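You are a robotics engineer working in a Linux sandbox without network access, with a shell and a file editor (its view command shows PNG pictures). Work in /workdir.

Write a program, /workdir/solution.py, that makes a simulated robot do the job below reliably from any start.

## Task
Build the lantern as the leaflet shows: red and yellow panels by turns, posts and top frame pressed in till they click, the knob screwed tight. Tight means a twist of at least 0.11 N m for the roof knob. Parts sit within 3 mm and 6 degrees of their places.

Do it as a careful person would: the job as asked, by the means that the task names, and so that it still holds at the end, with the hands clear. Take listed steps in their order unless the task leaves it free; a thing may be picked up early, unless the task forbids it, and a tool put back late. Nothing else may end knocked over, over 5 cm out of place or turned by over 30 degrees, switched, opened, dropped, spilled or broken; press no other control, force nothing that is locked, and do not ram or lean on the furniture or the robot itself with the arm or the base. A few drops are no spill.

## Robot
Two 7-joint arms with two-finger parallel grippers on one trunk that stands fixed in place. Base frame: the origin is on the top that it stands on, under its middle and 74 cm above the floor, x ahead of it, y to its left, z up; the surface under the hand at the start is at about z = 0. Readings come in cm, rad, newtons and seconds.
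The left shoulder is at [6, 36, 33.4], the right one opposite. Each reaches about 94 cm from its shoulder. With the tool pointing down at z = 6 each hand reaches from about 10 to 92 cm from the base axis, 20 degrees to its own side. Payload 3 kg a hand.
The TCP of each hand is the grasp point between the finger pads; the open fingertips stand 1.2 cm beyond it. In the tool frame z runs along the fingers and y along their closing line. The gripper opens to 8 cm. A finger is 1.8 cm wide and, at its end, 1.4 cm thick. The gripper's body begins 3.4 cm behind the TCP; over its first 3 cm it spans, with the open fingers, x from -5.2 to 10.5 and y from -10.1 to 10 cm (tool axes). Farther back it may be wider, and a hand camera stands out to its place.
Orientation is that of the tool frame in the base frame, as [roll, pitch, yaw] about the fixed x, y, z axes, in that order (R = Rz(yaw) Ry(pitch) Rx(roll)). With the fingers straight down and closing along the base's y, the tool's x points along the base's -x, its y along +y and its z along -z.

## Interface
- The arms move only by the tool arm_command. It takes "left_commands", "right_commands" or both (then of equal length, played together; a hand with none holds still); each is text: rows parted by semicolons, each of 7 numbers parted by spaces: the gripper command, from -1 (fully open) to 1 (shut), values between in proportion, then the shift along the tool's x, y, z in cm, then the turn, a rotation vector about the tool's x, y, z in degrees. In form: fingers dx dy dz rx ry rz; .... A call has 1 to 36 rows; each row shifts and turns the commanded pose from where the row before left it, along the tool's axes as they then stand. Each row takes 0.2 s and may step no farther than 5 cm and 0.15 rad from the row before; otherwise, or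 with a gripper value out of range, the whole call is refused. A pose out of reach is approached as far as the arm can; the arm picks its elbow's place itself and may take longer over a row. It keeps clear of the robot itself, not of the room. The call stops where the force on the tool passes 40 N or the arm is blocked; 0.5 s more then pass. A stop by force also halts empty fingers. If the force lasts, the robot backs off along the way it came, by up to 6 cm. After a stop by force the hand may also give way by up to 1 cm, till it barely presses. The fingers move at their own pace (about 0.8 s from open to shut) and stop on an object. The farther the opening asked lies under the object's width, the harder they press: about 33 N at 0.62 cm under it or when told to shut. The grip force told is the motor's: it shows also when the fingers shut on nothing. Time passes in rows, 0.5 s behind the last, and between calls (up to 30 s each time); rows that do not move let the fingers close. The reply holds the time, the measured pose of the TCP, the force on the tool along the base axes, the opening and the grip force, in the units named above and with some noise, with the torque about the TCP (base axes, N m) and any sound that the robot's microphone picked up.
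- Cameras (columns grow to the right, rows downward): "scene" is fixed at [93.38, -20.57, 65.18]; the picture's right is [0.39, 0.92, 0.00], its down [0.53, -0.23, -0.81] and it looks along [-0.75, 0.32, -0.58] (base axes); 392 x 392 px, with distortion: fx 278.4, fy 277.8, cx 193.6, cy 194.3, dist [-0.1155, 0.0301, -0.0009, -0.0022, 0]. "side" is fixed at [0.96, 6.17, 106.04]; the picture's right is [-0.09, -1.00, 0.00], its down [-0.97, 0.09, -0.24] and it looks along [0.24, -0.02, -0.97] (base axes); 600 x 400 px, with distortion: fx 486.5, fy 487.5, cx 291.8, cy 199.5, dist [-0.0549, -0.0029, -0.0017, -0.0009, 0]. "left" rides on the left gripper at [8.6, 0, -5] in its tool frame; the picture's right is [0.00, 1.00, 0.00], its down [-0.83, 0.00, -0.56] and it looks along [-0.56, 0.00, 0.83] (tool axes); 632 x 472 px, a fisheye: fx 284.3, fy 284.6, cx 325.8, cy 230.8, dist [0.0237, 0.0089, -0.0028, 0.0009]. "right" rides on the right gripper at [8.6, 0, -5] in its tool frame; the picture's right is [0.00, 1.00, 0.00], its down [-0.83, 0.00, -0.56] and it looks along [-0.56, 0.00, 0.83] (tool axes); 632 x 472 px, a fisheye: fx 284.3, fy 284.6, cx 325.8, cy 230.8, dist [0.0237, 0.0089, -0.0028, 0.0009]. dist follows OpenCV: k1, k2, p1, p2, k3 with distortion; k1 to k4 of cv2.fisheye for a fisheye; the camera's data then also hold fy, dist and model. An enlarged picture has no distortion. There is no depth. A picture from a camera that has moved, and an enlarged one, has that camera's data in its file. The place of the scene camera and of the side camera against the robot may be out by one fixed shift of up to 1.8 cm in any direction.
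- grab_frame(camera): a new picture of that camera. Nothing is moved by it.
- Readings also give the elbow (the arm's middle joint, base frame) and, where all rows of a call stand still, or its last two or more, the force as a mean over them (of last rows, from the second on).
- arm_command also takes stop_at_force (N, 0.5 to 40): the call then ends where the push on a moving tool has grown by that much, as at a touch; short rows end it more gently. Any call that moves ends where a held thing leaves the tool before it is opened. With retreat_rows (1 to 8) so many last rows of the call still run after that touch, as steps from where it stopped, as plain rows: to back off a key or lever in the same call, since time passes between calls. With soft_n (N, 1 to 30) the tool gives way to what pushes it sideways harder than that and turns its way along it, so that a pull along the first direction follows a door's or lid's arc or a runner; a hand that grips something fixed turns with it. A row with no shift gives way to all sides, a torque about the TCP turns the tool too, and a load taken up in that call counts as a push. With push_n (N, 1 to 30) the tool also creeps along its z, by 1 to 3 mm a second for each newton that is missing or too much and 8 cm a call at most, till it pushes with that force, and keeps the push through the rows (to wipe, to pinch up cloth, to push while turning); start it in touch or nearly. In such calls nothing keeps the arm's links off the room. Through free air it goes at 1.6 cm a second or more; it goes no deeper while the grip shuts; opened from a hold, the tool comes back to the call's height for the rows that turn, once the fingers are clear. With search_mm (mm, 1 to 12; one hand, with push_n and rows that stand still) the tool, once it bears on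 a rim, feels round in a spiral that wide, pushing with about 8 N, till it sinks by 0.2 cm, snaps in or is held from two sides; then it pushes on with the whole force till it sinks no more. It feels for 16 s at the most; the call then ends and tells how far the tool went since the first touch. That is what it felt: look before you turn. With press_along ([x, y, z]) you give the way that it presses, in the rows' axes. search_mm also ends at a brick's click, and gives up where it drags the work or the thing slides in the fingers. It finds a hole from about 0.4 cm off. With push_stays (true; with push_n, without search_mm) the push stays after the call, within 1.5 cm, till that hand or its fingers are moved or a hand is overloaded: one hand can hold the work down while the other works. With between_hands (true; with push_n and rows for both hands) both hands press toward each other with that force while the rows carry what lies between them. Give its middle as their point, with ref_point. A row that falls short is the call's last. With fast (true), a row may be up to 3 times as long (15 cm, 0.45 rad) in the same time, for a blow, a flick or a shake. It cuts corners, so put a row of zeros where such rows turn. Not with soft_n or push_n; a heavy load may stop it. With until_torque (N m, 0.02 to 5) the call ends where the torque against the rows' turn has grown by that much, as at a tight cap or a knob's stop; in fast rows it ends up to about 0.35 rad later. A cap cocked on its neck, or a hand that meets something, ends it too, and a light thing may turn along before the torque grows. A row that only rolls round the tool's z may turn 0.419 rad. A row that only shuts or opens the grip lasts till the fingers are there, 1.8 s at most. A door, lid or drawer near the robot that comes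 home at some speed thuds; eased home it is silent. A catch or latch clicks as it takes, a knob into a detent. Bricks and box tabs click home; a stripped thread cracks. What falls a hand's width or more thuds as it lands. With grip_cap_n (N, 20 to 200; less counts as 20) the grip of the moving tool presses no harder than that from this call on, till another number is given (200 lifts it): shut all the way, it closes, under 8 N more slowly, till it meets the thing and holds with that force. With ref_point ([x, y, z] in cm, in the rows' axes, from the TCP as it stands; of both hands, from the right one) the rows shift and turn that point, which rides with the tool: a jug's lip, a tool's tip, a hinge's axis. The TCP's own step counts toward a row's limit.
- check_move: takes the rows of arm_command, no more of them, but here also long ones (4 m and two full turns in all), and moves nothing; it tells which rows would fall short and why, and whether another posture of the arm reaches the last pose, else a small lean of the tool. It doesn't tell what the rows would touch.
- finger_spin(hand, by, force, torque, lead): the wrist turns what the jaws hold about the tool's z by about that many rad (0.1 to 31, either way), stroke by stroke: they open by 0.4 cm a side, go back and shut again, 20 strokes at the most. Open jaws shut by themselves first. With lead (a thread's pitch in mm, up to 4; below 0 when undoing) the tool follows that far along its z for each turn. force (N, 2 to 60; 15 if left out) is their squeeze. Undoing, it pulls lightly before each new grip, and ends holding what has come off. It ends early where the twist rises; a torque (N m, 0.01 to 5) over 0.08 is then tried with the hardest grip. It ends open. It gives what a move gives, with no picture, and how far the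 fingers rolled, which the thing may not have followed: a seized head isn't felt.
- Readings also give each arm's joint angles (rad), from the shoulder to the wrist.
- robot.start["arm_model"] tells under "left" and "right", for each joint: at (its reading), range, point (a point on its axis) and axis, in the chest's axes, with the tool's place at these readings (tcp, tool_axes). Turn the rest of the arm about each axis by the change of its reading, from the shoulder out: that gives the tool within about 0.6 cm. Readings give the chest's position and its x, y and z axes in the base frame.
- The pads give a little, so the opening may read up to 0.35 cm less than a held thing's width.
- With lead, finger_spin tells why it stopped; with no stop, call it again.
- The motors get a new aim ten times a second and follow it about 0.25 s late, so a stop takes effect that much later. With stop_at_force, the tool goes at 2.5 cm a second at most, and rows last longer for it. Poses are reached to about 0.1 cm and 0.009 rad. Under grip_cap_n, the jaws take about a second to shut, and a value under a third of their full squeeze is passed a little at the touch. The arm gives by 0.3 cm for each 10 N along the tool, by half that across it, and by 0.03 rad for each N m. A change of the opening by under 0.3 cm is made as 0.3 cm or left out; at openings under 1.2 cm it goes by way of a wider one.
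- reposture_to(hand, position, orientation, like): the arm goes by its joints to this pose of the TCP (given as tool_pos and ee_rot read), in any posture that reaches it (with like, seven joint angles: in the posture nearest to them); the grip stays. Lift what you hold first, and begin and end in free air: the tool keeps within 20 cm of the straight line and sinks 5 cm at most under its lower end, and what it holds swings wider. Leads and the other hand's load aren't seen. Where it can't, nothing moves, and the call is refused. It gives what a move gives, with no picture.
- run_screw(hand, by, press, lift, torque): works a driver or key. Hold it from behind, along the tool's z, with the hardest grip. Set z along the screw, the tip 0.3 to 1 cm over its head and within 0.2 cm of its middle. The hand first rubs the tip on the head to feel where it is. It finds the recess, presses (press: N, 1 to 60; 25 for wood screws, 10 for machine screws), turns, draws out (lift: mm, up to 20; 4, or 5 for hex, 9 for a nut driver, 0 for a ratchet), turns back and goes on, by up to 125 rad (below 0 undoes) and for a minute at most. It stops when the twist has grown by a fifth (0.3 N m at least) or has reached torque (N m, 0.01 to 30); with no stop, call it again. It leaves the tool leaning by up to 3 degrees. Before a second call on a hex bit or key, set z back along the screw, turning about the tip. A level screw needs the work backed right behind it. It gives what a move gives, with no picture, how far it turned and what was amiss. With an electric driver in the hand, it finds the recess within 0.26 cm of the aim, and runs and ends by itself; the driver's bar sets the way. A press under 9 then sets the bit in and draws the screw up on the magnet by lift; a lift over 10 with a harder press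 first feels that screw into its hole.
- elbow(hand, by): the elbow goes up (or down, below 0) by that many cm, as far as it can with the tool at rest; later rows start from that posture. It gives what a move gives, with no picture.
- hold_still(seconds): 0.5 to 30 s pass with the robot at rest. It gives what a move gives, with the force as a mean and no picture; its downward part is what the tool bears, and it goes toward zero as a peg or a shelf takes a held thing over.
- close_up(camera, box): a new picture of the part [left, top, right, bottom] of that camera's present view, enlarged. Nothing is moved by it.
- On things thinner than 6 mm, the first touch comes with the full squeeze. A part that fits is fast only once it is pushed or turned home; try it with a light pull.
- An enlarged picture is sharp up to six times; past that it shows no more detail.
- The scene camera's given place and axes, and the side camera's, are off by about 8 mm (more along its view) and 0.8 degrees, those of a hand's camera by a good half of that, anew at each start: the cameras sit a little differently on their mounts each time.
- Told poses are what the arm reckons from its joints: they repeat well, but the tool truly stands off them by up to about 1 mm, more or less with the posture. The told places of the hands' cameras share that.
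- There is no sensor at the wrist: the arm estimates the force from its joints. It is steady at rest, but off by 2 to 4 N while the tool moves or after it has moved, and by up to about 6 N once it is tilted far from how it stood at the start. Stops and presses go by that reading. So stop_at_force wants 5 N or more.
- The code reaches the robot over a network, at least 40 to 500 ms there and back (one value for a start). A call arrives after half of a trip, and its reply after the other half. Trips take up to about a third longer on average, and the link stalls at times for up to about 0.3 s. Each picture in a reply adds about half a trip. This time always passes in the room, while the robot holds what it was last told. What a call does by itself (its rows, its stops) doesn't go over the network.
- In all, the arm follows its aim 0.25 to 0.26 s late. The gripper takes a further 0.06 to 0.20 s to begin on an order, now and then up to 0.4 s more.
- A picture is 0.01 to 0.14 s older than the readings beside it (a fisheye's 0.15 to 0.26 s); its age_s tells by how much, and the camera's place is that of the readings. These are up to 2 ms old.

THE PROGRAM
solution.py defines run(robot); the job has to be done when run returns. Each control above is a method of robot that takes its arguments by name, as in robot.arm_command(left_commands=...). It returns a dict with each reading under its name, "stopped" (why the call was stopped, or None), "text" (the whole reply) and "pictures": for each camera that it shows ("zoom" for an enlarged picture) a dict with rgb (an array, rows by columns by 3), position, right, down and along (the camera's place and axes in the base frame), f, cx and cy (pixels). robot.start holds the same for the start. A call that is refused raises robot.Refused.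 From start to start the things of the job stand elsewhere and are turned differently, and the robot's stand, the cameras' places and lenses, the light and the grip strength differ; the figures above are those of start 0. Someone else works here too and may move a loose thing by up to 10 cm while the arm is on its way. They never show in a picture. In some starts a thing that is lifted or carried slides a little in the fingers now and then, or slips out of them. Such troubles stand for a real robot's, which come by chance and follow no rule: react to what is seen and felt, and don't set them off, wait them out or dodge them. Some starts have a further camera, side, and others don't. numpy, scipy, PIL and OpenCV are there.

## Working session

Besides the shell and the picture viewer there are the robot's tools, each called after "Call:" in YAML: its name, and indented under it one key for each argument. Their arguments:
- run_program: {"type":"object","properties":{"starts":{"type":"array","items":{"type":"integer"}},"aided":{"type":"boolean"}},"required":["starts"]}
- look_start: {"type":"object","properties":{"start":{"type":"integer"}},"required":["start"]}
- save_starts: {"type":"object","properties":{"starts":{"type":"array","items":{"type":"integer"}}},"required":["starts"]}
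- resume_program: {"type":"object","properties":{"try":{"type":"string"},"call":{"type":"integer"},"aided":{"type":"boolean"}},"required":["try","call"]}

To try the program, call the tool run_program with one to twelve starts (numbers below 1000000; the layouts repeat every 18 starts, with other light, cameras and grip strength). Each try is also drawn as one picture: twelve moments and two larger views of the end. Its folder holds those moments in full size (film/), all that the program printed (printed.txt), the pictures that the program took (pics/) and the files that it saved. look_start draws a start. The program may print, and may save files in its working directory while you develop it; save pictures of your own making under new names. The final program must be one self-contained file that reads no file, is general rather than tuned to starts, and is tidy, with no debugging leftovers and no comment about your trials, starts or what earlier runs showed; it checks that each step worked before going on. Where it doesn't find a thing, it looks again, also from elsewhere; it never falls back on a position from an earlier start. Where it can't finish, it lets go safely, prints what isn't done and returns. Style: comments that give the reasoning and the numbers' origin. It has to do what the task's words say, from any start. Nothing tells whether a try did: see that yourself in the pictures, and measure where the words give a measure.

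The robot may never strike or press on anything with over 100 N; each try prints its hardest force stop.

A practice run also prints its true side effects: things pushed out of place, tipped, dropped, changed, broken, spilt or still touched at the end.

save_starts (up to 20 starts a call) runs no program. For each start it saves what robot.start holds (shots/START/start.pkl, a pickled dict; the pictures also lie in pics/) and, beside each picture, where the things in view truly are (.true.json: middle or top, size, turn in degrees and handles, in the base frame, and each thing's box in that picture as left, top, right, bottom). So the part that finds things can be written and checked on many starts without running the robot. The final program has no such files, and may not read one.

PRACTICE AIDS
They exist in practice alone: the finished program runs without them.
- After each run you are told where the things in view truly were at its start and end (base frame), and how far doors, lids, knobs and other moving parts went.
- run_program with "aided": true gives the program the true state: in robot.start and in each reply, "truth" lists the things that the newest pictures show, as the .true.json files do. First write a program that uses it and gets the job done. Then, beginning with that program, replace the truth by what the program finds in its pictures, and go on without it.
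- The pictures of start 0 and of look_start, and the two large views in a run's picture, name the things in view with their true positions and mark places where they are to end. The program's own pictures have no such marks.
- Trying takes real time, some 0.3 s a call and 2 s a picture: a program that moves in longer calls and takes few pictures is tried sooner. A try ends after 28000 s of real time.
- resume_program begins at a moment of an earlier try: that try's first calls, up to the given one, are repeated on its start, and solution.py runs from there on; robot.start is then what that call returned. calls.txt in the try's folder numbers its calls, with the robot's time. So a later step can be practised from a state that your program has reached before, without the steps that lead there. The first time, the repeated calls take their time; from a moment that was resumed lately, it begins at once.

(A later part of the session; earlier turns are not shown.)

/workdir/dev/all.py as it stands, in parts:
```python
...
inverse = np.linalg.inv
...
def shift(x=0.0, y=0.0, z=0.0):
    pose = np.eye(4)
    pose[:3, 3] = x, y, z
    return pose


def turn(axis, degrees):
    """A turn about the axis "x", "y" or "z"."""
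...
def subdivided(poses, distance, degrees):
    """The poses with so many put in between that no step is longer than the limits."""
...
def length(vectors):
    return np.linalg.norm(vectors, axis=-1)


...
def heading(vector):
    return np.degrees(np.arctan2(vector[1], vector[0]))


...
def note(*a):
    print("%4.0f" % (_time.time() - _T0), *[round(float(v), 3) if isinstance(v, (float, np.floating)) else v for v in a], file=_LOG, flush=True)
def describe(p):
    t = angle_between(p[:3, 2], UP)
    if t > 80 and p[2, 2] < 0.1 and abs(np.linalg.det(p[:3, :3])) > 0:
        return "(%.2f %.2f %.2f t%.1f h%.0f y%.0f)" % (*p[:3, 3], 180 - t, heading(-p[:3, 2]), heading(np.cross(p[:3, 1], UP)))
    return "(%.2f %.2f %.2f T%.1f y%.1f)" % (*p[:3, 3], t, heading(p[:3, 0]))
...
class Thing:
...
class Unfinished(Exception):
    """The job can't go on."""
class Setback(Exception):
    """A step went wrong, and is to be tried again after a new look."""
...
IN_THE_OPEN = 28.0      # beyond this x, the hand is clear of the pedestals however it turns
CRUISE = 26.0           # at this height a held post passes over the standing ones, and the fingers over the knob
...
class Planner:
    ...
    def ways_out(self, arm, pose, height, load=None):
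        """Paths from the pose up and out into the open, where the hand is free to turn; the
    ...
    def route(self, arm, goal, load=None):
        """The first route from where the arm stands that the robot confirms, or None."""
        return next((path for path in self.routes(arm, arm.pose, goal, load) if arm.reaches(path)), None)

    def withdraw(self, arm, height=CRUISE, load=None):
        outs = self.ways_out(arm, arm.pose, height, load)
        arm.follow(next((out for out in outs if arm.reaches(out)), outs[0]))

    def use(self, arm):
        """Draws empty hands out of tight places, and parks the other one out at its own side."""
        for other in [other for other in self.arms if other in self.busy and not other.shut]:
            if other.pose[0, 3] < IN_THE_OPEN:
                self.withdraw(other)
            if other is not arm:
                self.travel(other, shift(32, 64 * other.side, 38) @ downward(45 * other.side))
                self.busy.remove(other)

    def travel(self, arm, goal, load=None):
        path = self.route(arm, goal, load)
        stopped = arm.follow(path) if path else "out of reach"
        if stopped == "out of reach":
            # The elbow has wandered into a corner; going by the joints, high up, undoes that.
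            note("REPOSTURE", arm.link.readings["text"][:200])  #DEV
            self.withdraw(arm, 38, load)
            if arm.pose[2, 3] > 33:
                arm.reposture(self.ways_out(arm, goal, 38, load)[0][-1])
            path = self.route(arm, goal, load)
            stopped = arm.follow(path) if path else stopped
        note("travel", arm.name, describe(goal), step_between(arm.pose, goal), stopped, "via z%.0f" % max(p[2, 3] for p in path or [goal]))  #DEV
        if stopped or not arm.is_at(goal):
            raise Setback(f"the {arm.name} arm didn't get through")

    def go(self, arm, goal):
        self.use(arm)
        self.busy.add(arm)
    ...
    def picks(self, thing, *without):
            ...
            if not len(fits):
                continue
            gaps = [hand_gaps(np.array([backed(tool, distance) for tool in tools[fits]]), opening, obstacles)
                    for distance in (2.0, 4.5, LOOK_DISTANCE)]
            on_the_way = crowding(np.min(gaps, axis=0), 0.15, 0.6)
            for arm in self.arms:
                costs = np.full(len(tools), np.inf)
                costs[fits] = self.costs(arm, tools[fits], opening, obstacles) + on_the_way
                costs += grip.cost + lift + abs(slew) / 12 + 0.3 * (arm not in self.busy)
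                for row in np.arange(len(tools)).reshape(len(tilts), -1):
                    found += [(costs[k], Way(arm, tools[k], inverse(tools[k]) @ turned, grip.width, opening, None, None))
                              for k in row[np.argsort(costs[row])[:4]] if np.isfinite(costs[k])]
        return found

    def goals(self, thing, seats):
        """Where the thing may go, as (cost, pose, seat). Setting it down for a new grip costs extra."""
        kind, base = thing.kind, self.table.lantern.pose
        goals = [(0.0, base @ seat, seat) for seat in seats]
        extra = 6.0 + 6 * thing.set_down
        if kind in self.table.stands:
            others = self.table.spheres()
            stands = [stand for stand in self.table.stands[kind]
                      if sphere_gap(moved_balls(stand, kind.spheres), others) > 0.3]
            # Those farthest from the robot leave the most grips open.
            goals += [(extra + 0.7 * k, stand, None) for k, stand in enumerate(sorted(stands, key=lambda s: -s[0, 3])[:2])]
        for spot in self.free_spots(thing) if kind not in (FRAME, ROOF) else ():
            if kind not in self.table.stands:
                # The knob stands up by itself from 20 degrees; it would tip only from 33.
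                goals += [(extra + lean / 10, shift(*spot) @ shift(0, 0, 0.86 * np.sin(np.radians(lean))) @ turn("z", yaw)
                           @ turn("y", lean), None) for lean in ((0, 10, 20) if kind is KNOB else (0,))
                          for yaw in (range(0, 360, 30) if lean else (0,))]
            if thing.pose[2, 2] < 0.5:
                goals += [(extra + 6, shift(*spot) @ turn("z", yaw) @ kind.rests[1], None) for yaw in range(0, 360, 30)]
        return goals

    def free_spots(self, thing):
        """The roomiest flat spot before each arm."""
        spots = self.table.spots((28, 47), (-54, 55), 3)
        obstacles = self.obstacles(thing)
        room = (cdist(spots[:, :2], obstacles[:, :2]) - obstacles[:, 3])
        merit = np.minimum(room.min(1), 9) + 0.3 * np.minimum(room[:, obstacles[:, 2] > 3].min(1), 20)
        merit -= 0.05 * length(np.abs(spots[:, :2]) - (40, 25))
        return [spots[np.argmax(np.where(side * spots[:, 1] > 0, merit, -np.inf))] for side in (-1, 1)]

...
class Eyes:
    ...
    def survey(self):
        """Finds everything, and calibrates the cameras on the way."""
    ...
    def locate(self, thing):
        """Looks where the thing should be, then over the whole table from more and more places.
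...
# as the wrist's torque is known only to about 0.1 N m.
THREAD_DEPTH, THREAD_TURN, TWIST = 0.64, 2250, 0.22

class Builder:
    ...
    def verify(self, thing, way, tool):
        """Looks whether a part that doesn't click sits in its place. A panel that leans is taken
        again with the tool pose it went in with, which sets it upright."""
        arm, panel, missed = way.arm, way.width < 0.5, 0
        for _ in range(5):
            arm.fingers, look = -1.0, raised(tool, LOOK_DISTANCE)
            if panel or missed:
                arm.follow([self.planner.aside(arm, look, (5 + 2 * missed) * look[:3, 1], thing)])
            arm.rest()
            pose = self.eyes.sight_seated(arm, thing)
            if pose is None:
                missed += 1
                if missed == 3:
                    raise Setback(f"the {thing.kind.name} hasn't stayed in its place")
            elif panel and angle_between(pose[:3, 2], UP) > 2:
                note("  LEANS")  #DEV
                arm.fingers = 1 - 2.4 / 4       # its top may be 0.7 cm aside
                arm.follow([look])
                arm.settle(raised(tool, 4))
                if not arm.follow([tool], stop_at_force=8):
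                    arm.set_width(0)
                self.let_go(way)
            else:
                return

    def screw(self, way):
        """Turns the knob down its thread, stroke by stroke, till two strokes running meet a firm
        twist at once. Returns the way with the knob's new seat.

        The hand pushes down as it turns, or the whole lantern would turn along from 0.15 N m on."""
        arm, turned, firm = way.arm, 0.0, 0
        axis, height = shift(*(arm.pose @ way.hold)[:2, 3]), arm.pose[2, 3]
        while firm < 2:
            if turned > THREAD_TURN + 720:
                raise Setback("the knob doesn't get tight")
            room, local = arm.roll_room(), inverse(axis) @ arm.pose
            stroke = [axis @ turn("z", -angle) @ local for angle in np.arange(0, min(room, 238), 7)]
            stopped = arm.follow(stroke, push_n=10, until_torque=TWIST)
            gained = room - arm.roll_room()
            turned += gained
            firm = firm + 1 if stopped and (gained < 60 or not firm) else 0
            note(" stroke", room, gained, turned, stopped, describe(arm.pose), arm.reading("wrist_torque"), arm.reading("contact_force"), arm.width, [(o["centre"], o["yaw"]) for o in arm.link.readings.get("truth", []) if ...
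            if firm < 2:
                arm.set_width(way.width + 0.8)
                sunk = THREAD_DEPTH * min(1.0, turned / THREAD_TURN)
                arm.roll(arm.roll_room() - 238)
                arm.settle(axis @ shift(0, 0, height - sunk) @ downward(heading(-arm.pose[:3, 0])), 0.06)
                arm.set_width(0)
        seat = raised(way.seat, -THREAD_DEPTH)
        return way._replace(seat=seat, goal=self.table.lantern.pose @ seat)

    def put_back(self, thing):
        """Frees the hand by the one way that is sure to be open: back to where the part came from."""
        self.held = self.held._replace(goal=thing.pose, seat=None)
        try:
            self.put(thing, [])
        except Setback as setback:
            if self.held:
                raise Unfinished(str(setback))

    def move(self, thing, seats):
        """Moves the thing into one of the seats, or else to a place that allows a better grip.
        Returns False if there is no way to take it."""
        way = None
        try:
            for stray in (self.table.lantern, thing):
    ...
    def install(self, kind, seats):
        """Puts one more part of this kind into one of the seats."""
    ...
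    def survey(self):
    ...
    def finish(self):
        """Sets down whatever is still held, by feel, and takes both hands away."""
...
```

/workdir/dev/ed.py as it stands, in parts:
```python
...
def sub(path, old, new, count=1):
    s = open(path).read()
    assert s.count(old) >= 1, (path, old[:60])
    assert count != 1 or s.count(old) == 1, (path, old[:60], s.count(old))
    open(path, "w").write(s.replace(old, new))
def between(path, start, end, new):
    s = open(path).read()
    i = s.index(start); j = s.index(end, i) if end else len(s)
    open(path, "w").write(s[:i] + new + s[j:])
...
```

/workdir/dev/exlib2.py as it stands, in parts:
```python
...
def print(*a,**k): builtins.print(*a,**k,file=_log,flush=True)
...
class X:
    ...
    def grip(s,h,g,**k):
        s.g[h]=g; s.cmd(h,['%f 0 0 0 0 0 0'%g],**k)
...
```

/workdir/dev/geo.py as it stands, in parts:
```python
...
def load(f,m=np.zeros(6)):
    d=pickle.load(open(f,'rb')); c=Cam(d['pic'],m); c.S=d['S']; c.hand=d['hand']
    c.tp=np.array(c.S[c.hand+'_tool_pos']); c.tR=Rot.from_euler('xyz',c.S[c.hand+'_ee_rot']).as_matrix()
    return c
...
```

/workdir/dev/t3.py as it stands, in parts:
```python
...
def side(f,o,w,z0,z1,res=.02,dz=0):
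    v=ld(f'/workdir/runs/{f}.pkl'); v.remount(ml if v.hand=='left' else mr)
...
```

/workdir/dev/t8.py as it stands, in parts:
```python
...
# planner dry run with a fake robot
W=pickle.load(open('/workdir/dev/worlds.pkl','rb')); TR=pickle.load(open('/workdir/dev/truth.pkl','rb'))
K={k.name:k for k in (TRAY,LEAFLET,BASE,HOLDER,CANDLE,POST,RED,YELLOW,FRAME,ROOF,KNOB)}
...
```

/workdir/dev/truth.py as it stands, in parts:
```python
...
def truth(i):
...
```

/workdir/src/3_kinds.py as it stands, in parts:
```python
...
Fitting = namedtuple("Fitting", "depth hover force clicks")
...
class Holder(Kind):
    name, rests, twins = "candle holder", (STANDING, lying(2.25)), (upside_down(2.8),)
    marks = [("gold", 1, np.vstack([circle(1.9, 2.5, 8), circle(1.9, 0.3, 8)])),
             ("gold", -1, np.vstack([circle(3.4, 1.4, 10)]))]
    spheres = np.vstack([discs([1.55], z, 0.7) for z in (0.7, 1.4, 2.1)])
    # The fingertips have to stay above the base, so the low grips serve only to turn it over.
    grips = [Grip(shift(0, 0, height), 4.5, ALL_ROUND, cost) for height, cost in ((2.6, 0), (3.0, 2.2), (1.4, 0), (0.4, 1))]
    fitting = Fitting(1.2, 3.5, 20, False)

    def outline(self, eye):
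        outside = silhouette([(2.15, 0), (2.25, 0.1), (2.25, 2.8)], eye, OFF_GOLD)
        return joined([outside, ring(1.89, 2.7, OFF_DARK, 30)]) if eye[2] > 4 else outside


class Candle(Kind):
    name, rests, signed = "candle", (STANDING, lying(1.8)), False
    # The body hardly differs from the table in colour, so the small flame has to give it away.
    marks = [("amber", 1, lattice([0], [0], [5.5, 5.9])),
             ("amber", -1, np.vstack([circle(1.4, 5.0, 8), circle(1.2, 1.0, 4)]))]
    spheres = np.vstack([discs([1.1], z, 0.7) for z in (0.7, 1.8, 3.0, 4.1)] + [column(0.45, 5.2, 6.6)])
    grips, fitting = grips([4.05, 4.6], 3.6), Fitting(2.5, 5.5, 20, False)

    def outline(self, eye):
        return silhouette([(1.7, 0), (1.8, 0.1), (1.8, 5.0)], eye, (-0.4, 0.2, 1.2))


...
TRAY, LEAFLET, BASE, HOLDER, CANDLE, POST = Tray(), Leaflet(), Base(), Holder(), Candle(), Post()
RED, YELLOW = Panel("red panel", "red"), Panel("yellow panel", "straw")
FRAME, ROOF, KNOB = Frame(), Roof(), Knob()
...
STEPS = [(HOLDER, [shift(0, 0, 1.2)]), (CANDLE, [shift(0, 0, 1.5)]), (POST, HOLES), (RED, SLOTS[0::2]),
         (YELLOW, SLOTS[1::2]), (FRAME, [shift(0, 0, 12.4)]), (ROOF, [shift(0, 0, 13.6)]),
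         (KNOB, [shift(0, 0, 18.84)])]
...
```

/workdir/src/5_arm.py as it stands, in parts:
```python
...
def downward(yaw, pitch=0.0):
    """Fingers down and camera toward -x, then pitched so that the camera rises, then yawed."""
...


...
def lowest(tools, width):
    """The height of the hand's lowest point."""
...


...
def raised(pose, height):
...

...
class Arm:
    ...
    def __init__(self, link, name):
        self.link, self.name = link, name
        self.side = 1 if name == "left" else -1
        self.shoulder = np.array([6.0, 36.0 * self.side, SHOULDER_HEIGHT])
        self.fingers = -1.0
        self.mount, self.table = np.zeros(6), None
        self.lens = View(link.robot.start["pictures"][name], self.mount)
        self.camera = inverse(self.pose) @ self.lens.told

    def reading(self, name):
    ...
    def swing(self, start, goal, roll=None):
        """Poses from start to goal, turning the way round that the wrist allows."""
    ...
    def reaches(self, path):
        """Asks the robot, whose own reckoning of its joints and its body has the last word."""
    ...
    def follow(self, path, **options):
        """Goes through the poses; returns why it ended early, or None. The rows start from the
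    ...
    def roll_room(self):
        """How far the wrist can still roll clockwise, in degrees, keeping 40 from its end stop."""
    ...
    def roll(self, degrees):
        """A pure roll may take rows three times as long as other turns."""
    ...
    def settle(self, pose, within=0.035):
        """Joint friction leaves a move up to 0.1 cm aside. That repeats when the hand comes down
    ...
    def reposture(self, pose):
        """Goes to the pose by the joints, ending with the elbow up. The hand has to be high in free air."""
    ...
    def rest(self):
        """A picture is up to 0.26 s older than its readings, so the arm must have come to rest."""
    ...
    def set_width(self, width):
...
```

```bash
cd /workdir; cp -r src src_bak3; cat > /tmp/e1.py <<'EOF'
exec(open("dev/ed.py").read())
# ---- screw
between(J, "    def screw(self, way):", "    def put_back(self, thing):", '''    def screw(self, way):
        """Turns the knob down its thread, stroke by stroke; returns the way with its new seat.

        The hand pushes down as it turns, or the whole lantern would turn along from 0.15 N m on.
        The torque reading is noisy and now and then ends a stroke for nothing, so the knob counts
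        as home only when two more strokes meet the same twist at once."""
        arm, turned, firm = way.arm, 0.0, 0
        axis, height = shift(*(arm.pose @ way.hold)[:2, 3]), arm.pose[2, 3]

        def stroke(degrees, **options):
            room, local = arm.roll_room(), inverse(axis) @ arm.pose
            stopped = arm.follow([axis @ turn("z", -angle) @ local for angle in np.arange(0, min(room, degrees), 7)],
                                 push_n=10, **options)
            note(" stroke", room, room - arm.roll_room(), turned, stopped and stopped[:18], describe(arm.pose), arm.reading("wrist_torque"), arm.reading("contact_force"), arm.width, [(o["centre"], o["yaw"]) for o in arm.link.readings.get("truth", []) if "base" in o["name"]])  #DEV
            return room - arm.roll_room(), stopped

        def regrip():
            # Once the push is off, the hand sinks, so it is brought back to the knob's height.
            arm.set_width(way.width + 0.8)
            arm.roll(arm.roll_room() - STROKE)
            sunk = THREAD_DEPTH * min(1.0, turned / THREAD_TURN)
            tool = axis @ shift(0, 0, height - sunk) @ downward(heading(-arm.pose[:3, 0]))
            arm.follow([raised(tool, 1.0), tool])
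            arm.settle(tool, 0.06)
            arm.set_width(0)
            note(" regrip", describe(arm.pose), arm.width)  #DEV
            if abs(arm.width - way.width) > 0.3:
                raise Unfinished("the knob isn't between the fingers")

        for _ in range(30):
            gained, stopped = stroke(STROKE, until_torque=TWIST)
            turned += gained
            firm = firm + 1 if stopped and gained < 12 else int(bool(stopped))
            if firm >= 3 and turned > 0.7 * THREAD_TURN:
                break
            regrip()
        else:
            raise Unfinished("the knob doesn't get tight")
        # A last pull, which needs no sensing: squeezing with 20 N, the jaws slip at about 0.29 N m.
        stroke(25, grip_cap_n=20)
        seat = raised(way.seat, -THREAD_DEPTH)
        return way._replace(seat=seat, goal=self.table.lantern.pose @ seat)

''')
sub(J, "THREAD_DEPTH, THREAD_TURN, TWIST = 0.64, 2250, 0.22", "THREAD_DEPTH, THREAD_TURN, TWIST = 0.64, 2150, 0.22\nSTROKE = 238        # degrees; as far as the wrist rolls between its end stops")
# ---- holder press
sub(K, "fitting = Fitting(1.2, 3.5, 20, False)", "fitting = Fitting(1.2, 3.5, 10, False)")
sub(K, "Fitting(2.5, 5.5, 20, False)", "Fitting(2.5, 5.5, 12, False)")
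# ---- posture
between(P, "    def withdraw(self, arm", "    def travel(self, arm", '''    def withdraw(self, arm, height=CRUISE, load=None):
        """Takes the hand up into the open; if no other way is free, then back the way it came."""
        outs = self.ways_out(arm, arm.pose, height, load)
        arm.follow(next((out for out in outs if arm.reaches(out)), None) or arm.way_back or outs[0])

    def untwist(self, arm, load=None):
        """Brings a wandered elbow back up. That swings the hand, so it is done high over the table."""
        self.withdraw(arm, 40, load)
        if arm.pose[2, 3] > 37:
            pose = arm.pose if load else downward(heading(arm.pose[:3, 3] - arm.shoulder))
            pose[:3, 3] = 42, arm.pose[1, 3], 40
            arm.reposture(pose)
        note("UNTWIST", arm.name, describe(arm.pose), arm.reading("joint angles"))  #DEV

    def use(self, arm):
        """Draws empty hands out of tight places, and parks the other one out at its own side."""
        for other in [other for other in self.arms if other in self.busy and not other.shut]:
            if other.pose[0, 3] < IN_THE_OPEN:
                self.withdraw(other)
            if other is not arm:
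                self.travel(other, shift(32, 64 * other.side, 38) @ downward(45 * other.side))
                self.busy.remove(other)
            if other.twisted:
                note("twisted", other.reading("joint angles"))  #DEV
                self.untwist(other)

''')
between(P, '''        if stopped == "out of reach":''', '''        note("travel"''', '''        if stopped == "out of reach":
            note("REPOSTURE", arm.link.readings["text"][:200])  #DEV
            self.untwist(arm, load)
            path = self.route(arm, goal, load)
            stopped = arm.follow(path) if path else stopped
''')
sub(P, '''            raise Setback(f"the {arm.name} arm didn't get through")
''', '''            raise Setback(f"the {arm.name} arm didn't get through")
        outside = [k for k, pose in enumerate(path) if pose[0, 3] > IN_THE_OPEN]
        arm.way_back = path[max(outside, default=0):][::-1] if goal[0, 3] < IN_THE_OPEN else []
''')
sub(A, "        self.fingers = -1.0\n        self.mount", "        self.fingers = -1.0\n        self.way_back = []      # the poses by which it came into a tight place, last first\n        self.mount")
# ---- grips
sub(P, "costs += grip.cost + lift + abs(slew) / 12 + 0.3 * (arm not in self.busy)",
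       "costs += grip.cost + 5 * lift + 5 * np.abs(tools[:, 2, 1]) + abs(slew) / 12 + 0.3 * (arm not in self.busy)")
# ---- set-downs
between(P, "        for spot in self.free_spots(thing) if kind not in", "        return goals", '''        for spot in self.free_spots(thing) if kind not in (FRAME, ROOF) else ():
            # Setting it down is of use only if that brings it to another place or into another rest.
            elsewhere, rise = length((spot - thing.middle)[:2]) > 10, thing.pose[2, 2]
            if kind not in self.table.stands and (elsewhere or rise < 0.9):
                # The knob stands up by itself from 20 degrees; it would tip only from 33.
                goals += [(extra + lean / 10, shift(*spot) @ shift(0, 0, 0.86 * np.sin(np.radians(lean))) @ turn("z", yaw)
                           @ turn("y", lean), None) for lean in ((0, 10, 20) if kind is KNOB else (0,))
                          for yaw in (range(0, 360, 30) if lean else (0,))]
            if rise < -0.5 or rise < 0.5 and elsewhere:
                goals += [(extra + (6 if rise < -0.5 else 12), shift(*spot) @ turn("z", yaw) @ kind.rests[1], None)
                          for yaw in range(0, 360, 30)]
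''')
sub(P, '''        """The roomiest flat spot before each arm."""
        spots = self.table.spots((28, 47), (-54, 55), 3)
''', '''        """The roomiest flat spot before each arm, not so near that its elbow would have to fold."""
        spots = self.table.spots((28, 47), (-54, 55), 3)
        spots = spots[length(np.abs(spots[:, :2]) - self.arms[0].shoulder[:2]) > 30]
''')
EOF
python3 /tmp/e1.py && python3 dev/build.py && cat dev/ed.py && grep -n "reposture" src/*.py
```

```text
2143 lines
import re
def sub(path, old, new, count=1):
    s = open(path).read()
    assert s.count(old) >= 1, (path, old[:60])
    assert count != 1 or s.count(old) == 1, (path, old[:60], s.count(old))
    open(path, "w").write(s.replace(old, new))
def between(path, start, end, new):
    s = open(path).read()
    i = s.index(start); j = s.index(end, i) if end else len(s)
    open(path, "w").write(s[:i] + new + s[j:])
V, K, F, A, P, J = ["src/%s.py" % n for n in ("2_vision", "3_kinds", "4_finding", "5_arm", "6_planner", "7_job")]
src/5_arm.py:238:    def reposture(self, pose):
src/5_arm.py:243:            self.link.call("reposture_to", hand=self.name, position=[float(v) for v in pose[:3, 3]],
src/5_arm.py:247:            note("   reposture refused", refusal)  #DEV
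src/6_planner.py:142:            arm.reposture(pose)
```

```bash
cd /workdir; cat /tmp/probe2.py; cat dev/build.py; python3 - <<'EOF'
import pickle
for s in range(18):
    try:
        d=pickle.load(open(f'shots/{s}/start.pkl','rb')); print(s,d['right_tool_pos'],d['left_tool_pos'])
    except Exception as e: print(s,e)
d=pickle.load(open('runs/033_start3/probe.pkl','rb'))
print(type(d),len(d)); 
for x in list(d.items() if isinstance(d,dict) else d)[:3]: print(x)
EOF
```

```text
def run(robot):
    b = Builder(robot); pl = b.planner
    base = [o for o in robot.start["truth"] if "base" in o["name"]][0]["centre"]
    task = int(np.argmin([length(np.array(base[:2]) - p) for p in ([41.2, 0.1], [36.3, 0.5], [33.5, -0.4], [39.3, -10.6])]))
    point, width = (((0.1, 24.0, 2.7), 5.7), ((18.7, 40.3, 4.3), 4.8))[task // 2]
    arm, other = b.arms[::(1, -1)[task % 2]]
    b.table.things = [Thing(HOLDER, shift(200, 0, 0), True), Thing(POST, shift(200, 0, 0), True)]
    for a in b.arms: a.follow([raised(a.pose, max(0, 37 - a.pose[2, 3]))])
    other.reposture(shift(32, 64 * other.side, 38) @ downward(45 * other.side))
    arm.reposture(shift(45, 22 * arm.side, 36) @ downward(-45 * arm.side))
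    note(task, point, arm.name, arm.reading("joint angles"), other.reading("joint angles"))
    out = []
    def ask(path):
        if arm.reaches(path): return "OK", ""
        t = arm.link.readings["text"]
        return ("b" if "robot's body" in t else "o" if "other arm" in t else "j" if "joint" in t else "p") + ("+" if "another posture" in t else "-"), t
    for flip in (0, 1):
      for lean in (0, 10, 20, 30, 40, 50, 60, 70):
        row = []
        for h in range(-180, 180, 15):
            tool = shift(*point) @ (downward(h + 180, lean) if flip == 0 else downward(h, -lean))
            tool[2, 3] += max(0, 0.1 - lowest(tool[None], width)[0])
            if tool[2, 3] > point[2] + 0.8 or hand_gaps(tool[None], width, PEDESTALS * [1, 1, 1, 0.85])[0] < 0 or hand_gaps(tool[None], width, MAST)[0] < 0: row.append("  . "); continue
            strain = arm.postures(tool[None])[0][0]
            if not np.isfinite(strain): row.append("  x "); continue
            look = backed(tool, 7); res = []
            def via(back): return [*arm.swing(arm.pose, back[-1], arm.reading("joint angles")[6]), *back[-2::-1], look, tool]
            def outside(p, z):
                o = p.copy(); o[:3, 3] = np.clip(p[0, 3], 32, 52), arm.side * np.clip(arm.side * p[1, 3], -18, 66), z; return o
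            radial = unit((tool[:3, 3] - [6, 36, 0]) * [1, 1, 0])
            far = shift(*radial * 8) @ look
            variants = [[raised(look, 26 - look[2, 3]), outside(look, 26)], [raised(look, 5), outside(look, 26)], [look @ shift(0, 0, -12), outside(look @ shift(0, 0, -12), 26)],
                        [far, raised(far, 26 - far[2, 3]), outside(far, 26)], [look, outside(look, look[2, 3])]]
            for k, v in enumerate(variants):
                r, t = ask(via(v)); res.append((r, t))
                if r[-1] == "-" and k > 0 and res[0][0][-1] == "-": break
            oks = [k for k, (r, _) in enumerate(res) if r == "OK"]
            row.append("%4s" % ("".join(map(str, oks))[:4] if oks else res[0][0]))
            out.append((flip, lean, h, tool, strain, pl.costs(arm, tool[None], width, pl.obstacles())[0], res))
        note("%s %2d" % ("up  " if flip == 0 else "low ", lean), "|".join(row))
        _pickle.dump(out, open("probe.pkl", "wb"))
    note("       ", "|".join("%4d" % h for h in range(-180, 180, 15)))
import glob,sys,pickle,re
# build.py [final | resume RUN CALL | extra.py]
a=sys.argv[1:]; dev=a[:1]!=['final']
parts=[open(f).read() for f in sorted(glob.glob('/workdir/src/*.py'))]
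if dev: parts.insert(1,open('/workdir/src/0_dev.txt').read())
s='\n'.join(p.strip('\n')+'\n\n' for p in parts).rstrip('\n')+'\n'
if not dev: s=''.join(l for l in s.splitlines(True) if '#DEV' not in l)
if a[:1]==['resume']:
    d=glob.glob('/workdir/runs/'+a[1]+'*')[0]; cp=pickle.load(open(f'{d}/cp{int(a[2]):04d}.pkl','rb'))
    pic=pickle.load(open('/workdir/shots/0/start.pkl','rb'))
    s+='''
_CP = %r
def _restore(robot):
    K = {k.name: k for k in (TRAY, LEAFLET, BASE, HOLDER, CANDLE, POST, RED, YELLOW, FRAME, ROOF, KNOB)}
    start = dict(_CP["readings"]); start.update(robot.start); start["pictures"] = {h: robot.grab_frame(camera=h)["pictures"][h] for h in ("left", "right")}
    class R:
        def __getattr__(s, n): return start if n == "start" else getattr(robot, n)
    b = Builder(R()); t = b.table; b.link.count = _CP["count"] + 2; b.link.pictures = 2
    K["lantern"] = Lantern(tuple((K[n], np.array(p)) for n, p in _CP["parts"]))
    for n, p, known, sd in _CP["things"]:
        t.things.append(Thing(K[n], np.array(p), known)); t.things[-1].set_down = sd
    t.lantern = t.of(K["lantern"])[0]; t.stands = {K[n]: list(np.array(v)) for n, v in _CP["stands"].items()}; t.stands[YELLOW] = t.stands[RED]
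    b.planner.busy = set()
    for arm, (m, c, f, busy) in zip(b.arms, _CP["arms"]):
        arm.mount, arm.table, arm.fingers = np.array(m), np.array(c), f
        if busy: b.planner.busy.add(arm)
    return b
def run(robot):
    b = _restore(robot); left = %d
    try:
        for kind, seats in STEPS:
            for _ in range(b.missing().count(kind.name)):
                if left: b.install(kind, seats); left -= 1
    except Unfinished as r: print("Stopped", r)
    b.finish()
'''%(cp,int(a[3]) if len(a)>3 and a[3].isdigit() else 99)
if a and a[-1].endswith('.py'): s+=open(a[-1]).read()
open('/workdir/solution.py','w').write(s); compile(s,'solution.py','exec'); print(len(s.splitlines()),'lines')
0 [48.39, 3.38, 33.43] [39.99, 51.32, 30.31]
1 [57.27, -12.6, 33.18] [43.14, 31.1, 33.66]
2 [66.53, -5.3, 29.9] [47.42, 38.22, 32.46]
3 [54.98, -10.67, 27.93] [54.09, 39.91, 26.84]
4 [61.83, -26.76, 28.98] [53.31, 17.12, 28.14]
5 [50.24, -26.12, 31.14] [54.27, 19.06, 27.94]
6 [68.27, -6.71, 27.9] [47.26, 30.02, 29.64]
7 [55.19, -19.2, 31.82] [49.06, 29.67, 33.45]
8 [53.24, 4.11, 33.98] [46.95, 50.0, 35.19]
9 [48.44, 1.5, 29.86] [43.88, 46.86, 34.38]
10 [63.21, 1.61, 27.43] [43.14, 49.3, 35.19]
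11 [62.34, -6.03, 28.29] [49.78, 42.47, 31.52]
12 [47.77, -8.41, 26.44] [51.3, 43.38, 27.08]
13 [61.23, -17.22, 33.95] [63.26, 29.04, 24.75]
14 [62.95, -22.73, 29.41] [47.2, 24.07, 28.63]
15 [53.06, -18.29, 32.79] [48.77, 27.52, 25.77]
16 [59.57, -8.59, 25.61] [50.9, 37.1, 30.65]
17 [64.23, -23.01, 24.46] [53.38, 29.72, 29.24]
<class 'list'> 50
(0, 40, -180, array([[-0.76604444,  0.        , -0.64278761, 18.7       ],
       [ 0.        ,  1.        ,  0.        , 40.3       ],
       [ 0.64278761,  0.        , -0.76604444,  4.3       ],
       [ 0.        ,  0.        ,  0.        ,  1.        ]]), np.float64(2.5175674812329705), np.float64(inf), [('j-', 'left hand would fall short: row 5 (row 5: joint 4 at its end (1 is at the shoulder); short by 2.4 cm and 0.0 rad; no clear posture reaches the last pose from here; it does with the tool turned by [-0.14, 0.192, 0.122] rad about the base axes)'), ('b-', "left hand would fall short: row 5 (row 5: the arm would meet the robot's body; short by 1.2 cm and 0.0 rad; no clear posture reaches the last pose from here; it does with the tool turned by [-0.14, 0.192, 0.122] rad about the base axes)")])
(0, 40, -165, array([[-0.73994211, -0.25881905, -0.62088515, 18.7       ],
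       [-0.19826689,  0.96592583, -0.16636568, 40.3       ],
       [ 0.64278761,  0.        , -0.76604444,  4.3       ],
       [ 0.        ,  0.        ,  0.        ,  1.        ]]), np.float64(2.431959367923489), np.float64(inf), [('b-', "left hand would fall short: row 5 (row 5: the arm would meet the robot's body; short by 1.2 cm and 0.0 rad; no clear posture reaches the last pose from here; it does with the tool turned by [-0.192, 0.14, 0.122] rad about the base axes)"), ('b-', "left hand would fall short: row 5 (row 5: the arm would meet the robot's body; short by 1.2 cm and 0.0 rad; no clear posture reaches the last pose from here; it does with the tool turned by [-0.192, 0.14, 0.122] rad about the base axes)")])
(0, 40, -150, array([[-0.66341395, -0.5       , -0.5566704 , 18.7       ],
       [-0.38302222,  0.8660254 , -0.3213938 , 40.3       ],
       [ 0.64278761,  0.        , -0.76604444,  4.3       ],
       [ 0.        ,  0.        ,  0.        ,  1.        ]]), np.float64(2.4494883794099844), np.float64(inf), [('b-', "left hand would fall short: row 5 (row 5: the arm would meet the robot's body; short by 1.2 cm and 0.0 rad; no clear posture reaches the last pose from here; it does with the tool turned by [-0.209, 0.087, 0.122] rad about the base axes)"), ('b-', "left hand would fall short: row 5 (row 5: the arm would meet the robot's body; short by 1.2 cm and 0.0 rad; no clear posture reaches the last pose from here; it does with the tool turned by [-0.209, 0.087, 0.122] rad about the base axes)")])
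```

View /workdir/start0/pics/000_side.png

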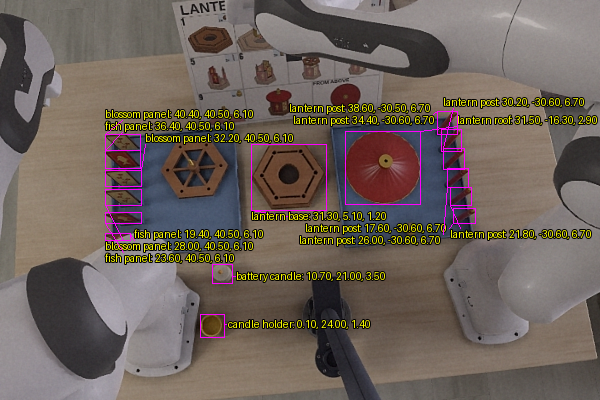

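View /workdir/start0/pics/000_scene.png

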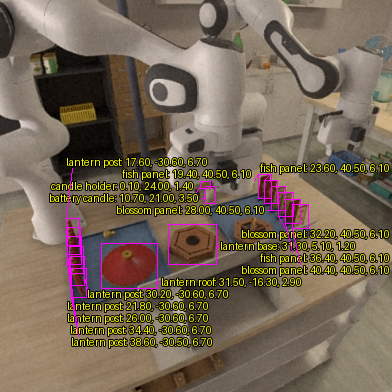

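```bash
cd /workdir; cat > /tmp/e2.py <<'EOF'
exec(open("dev/ed.py").read())
sub(P, '''        arm.follow(next((out for out in outs if arm.reaches(out)), None) or arm.way_back or outs[0])
''', '''        out = next((out for out in outs if arm.reaches(out)), None)
        if out is None and arm.way_back and length(arm.way_back[0][:3, 3] - arm.pose[:3, 3]) < 10:
            out = arm.way_back
        arm.follow(out or outs[0])
''')
sub(J, '''                if missed == 3:
                    raise Setback(f"the {thing.kind.name} hasn't stayed in its place")
''', '''                if missed == 3:
                    # It was felt to go home, so it counts as out only if it shows somewhere else.
                    thing.known = False
                    if self.eyes.locate(thing) and length(thing.middle - Thing(thing.kind, way.goal).middle) > 1.5:
                        raise Setback(f"the {thing.kind.name} hasn't stayed in its place")
                    return
''')
EOF
python3 /tmp/e2.py
python3 - <<'EOF'
import pickle,numpy as np
W=pickle.load(open('/workdir/dev/worlds.pkl','rb'))
B={l:[round(float(v),1) for v in dict(W[l])['base'][:2,3]] for l in range(18)}
print(B)
open('/workdir/dev/harness.txt','w').write('''
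_BASES = %r
def _layout(robot):
    base = [o for o in robot.start["truth"] if "base" in o["name"]][0]["centre"]
    return min(_BASES, key=lambda l: length(np.array(base[:2]) - _BASES[l]))
_PLAN, _DROPPED = [], []
_travel = Planner.travel
def _dropping(self, arm, goal, load=None):
    if load and _PLAN and _PLAN[0][0] is load[0].kind and load[0] not in _DROPPED and load[1].seat is not None:
        _, part = _PLAN.pop(0); _DROPPED.append(load[0])
        if isinstance(part, tuple):
            note("FAKE MOVE", part)
            lantern = self.table.lantern; lantern.pose = shift(*part) @ lantern.pose
            _BUILDER[0].held = _BUILDER[0].held._replace(goal=lantern.pose @ load[1].seat)
            return _travel(self, arm, shift(*part) @ goal, load)
        poses = subdivided([arm.pose, *self.route(arm, goal, load)], 3, 7)
        if part > 0:
            arm.follow(list(poses[1:int(part * (len(poses) - 1)) + 1]))
            note("FORCED DROP", load[0].kind.name, describe(arm.pose @ load[1].hold))
            arm.set_width(min(8, load[1].width + 1.2)); arm.rest(); arm.set_width(0)
    _travel(self, arm, goal, load)
Planner.travel = _dropping
_BUILDER = []
_whole = run
def _drops(robot, plan, kinds):
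    _PLAN[:] = plan
    b = Builder(robot); _BUILDER.append(b)
    try:
        b.survey()
        for kind in kinds:
            b.install(kind, dict(STEPS)[kind])
    except Unfinished as reason:
        print("Stopped", reason); note("STOPPED", reason)
    b.finish()
''' % B)
EOF
cat dev/harness.txt > /tmp/h1.py; cat >> /tmp/h1.py <<'EOF'
def _probe(robot, task):
    b = Builder(robot)
    arm, other = b.arms[::(1, -1)[task]]
    for a in b.arms: a.follow([raised(a.pose, max(0, 37 - a.pose[2, 3]))])
    other.reposture(shift(14, 76 * other.side, 38) @ downward(80 * other.side))
    arm.reposture(shift(42, 8, 34) @ downward(-40 * arm.side))
    note(task, arm.name, arm.reading("joint angles"), other.reading("joint angles"))
    out = []
    sets = [(0, 0, r) for r in range(0, 360, 30)] + [(l, h, r) for l in (20, 40, 60) for h in (60, 90, 120, 150, 180) for r in range(0, 360, 45)] + [(80, h, 0) for h in (60, 90, 120, 150, 180)]
    for lean, h, roll in sets:
        R = downward(h + 180, lean) @ turn("z", roll)
        z = max(2.5, 0.2 - lowest(R[None], 8)[0])
        if z > 8: continue
        res = []
        for start in ((2.0, 11.0), (13.0, 14.0)):
            a, e = np.array([*start, z]), np.array([0.1, 24.0, z])
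            n = int(length(e - a))
            line = [shift(*(a + (e - a) * k / n)) @ R for k in range(0, n + 1)]
            way = [*arm.swing(arm.pose, shift(34, 8, 22) @ R, arm.reading("joint angles")[6]), shift(*a[:2] + (8, 0), z + 6) @ R]
            ok = arm.reaches(way + line); t = arm.link.readings["text"]
            out.append((lean, h, roll, z, start, len(way), line, t))
            res.append(t[26:150])
        note(lean, h, roll, round(z, 1), len(way), res)
        _pickle.dump(out, open("probe.pkl", "wb"))
def run(robot):
    l = _layout(robot); note("layout", l)
    if l in (1, 2): _probe(robot, l - 1)
    elif l == 4: _drops(robot, [(HOLDER, 0.6), (CANDLE, 0.6), (POST, 0.5), (POST, (5, -4, 0))], [HOLDER, CANDLE, POST, POST])
    elif l == 5: _drops(robot, [(RED, 0.45), (YELLOW, 0.55), (RED, 0.7), (YELLOW, 0.3)], [RED, YELLOW, RED, YELLOW])
    elif l == 15: _drops(robot, [(POST, 0.3), (POST, 0.7), (POST, 0.9), (POST, 1.0)], [POST] * 4)
    else: _whole(robot)
EOF
python3 dev/build.py /tmp/h1.py
```

```text
{0: [31.7, 5.3], 1: [41.2, -0.2], 2: [36.3, 0.6], 3: [33.5, -0.4], 4: [39.4, -10.5], 5: [38.8, -10.6], 6: [35.8, 0.3], 7: [33.0, -5.1], 8: [33.7, 6.5], 9: [27.5, 5.9], 10: [30.7, 4.1], 11: [36.2, 5.6], 12: [32.4, -0.7], 13: [39.8, -6.3], 14: [35.4, -9.9], 15: [37.0, -4.7], 16: [38.9, 0.1], 17: [27.8, -5.4]}
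2215 lines
```

```bash
cd /workdir; python3 - <<'EOF'
import pickle,re
TR=pickle.load(open('/workdir/dev/truth.pkl','rb'))
B={l:TR[l]['lantern base'][0]['centre'][:2] for l in range(18)}
print(B)
for f in ('dev/harness.txt','/tmp/h1.py'):
    s=open(f).read(); s=re.sub(r'_BASES = .*', '_BASES = %r'%B, s); open(f,'w').write(s)
EOF
python3 dev/build.py /tmp/h1.py
```

```text
{0: [31.3, 5.1], 1: [41.2, 0.1], 2: [36.3, 0.5], 3: [33.5, -0.4], 4: [39.3, -10.6], 5: [38.5, -10.5], 6: [35.8, 0.6], 7: [33.1, -4.9], 8: [33.8, 6.5], 9: [27.5, 5.7], 10: [30.5, 4.4], 11: [36.5, 5.5], 12: [32.5, -0.9], 13: [39.4, -6.1], 14: [35.4, -10.0], 15: [36.5, -4.8], 16: [39.0, 0.0], 17: [27.8, -5.6]}
2215 lines
```

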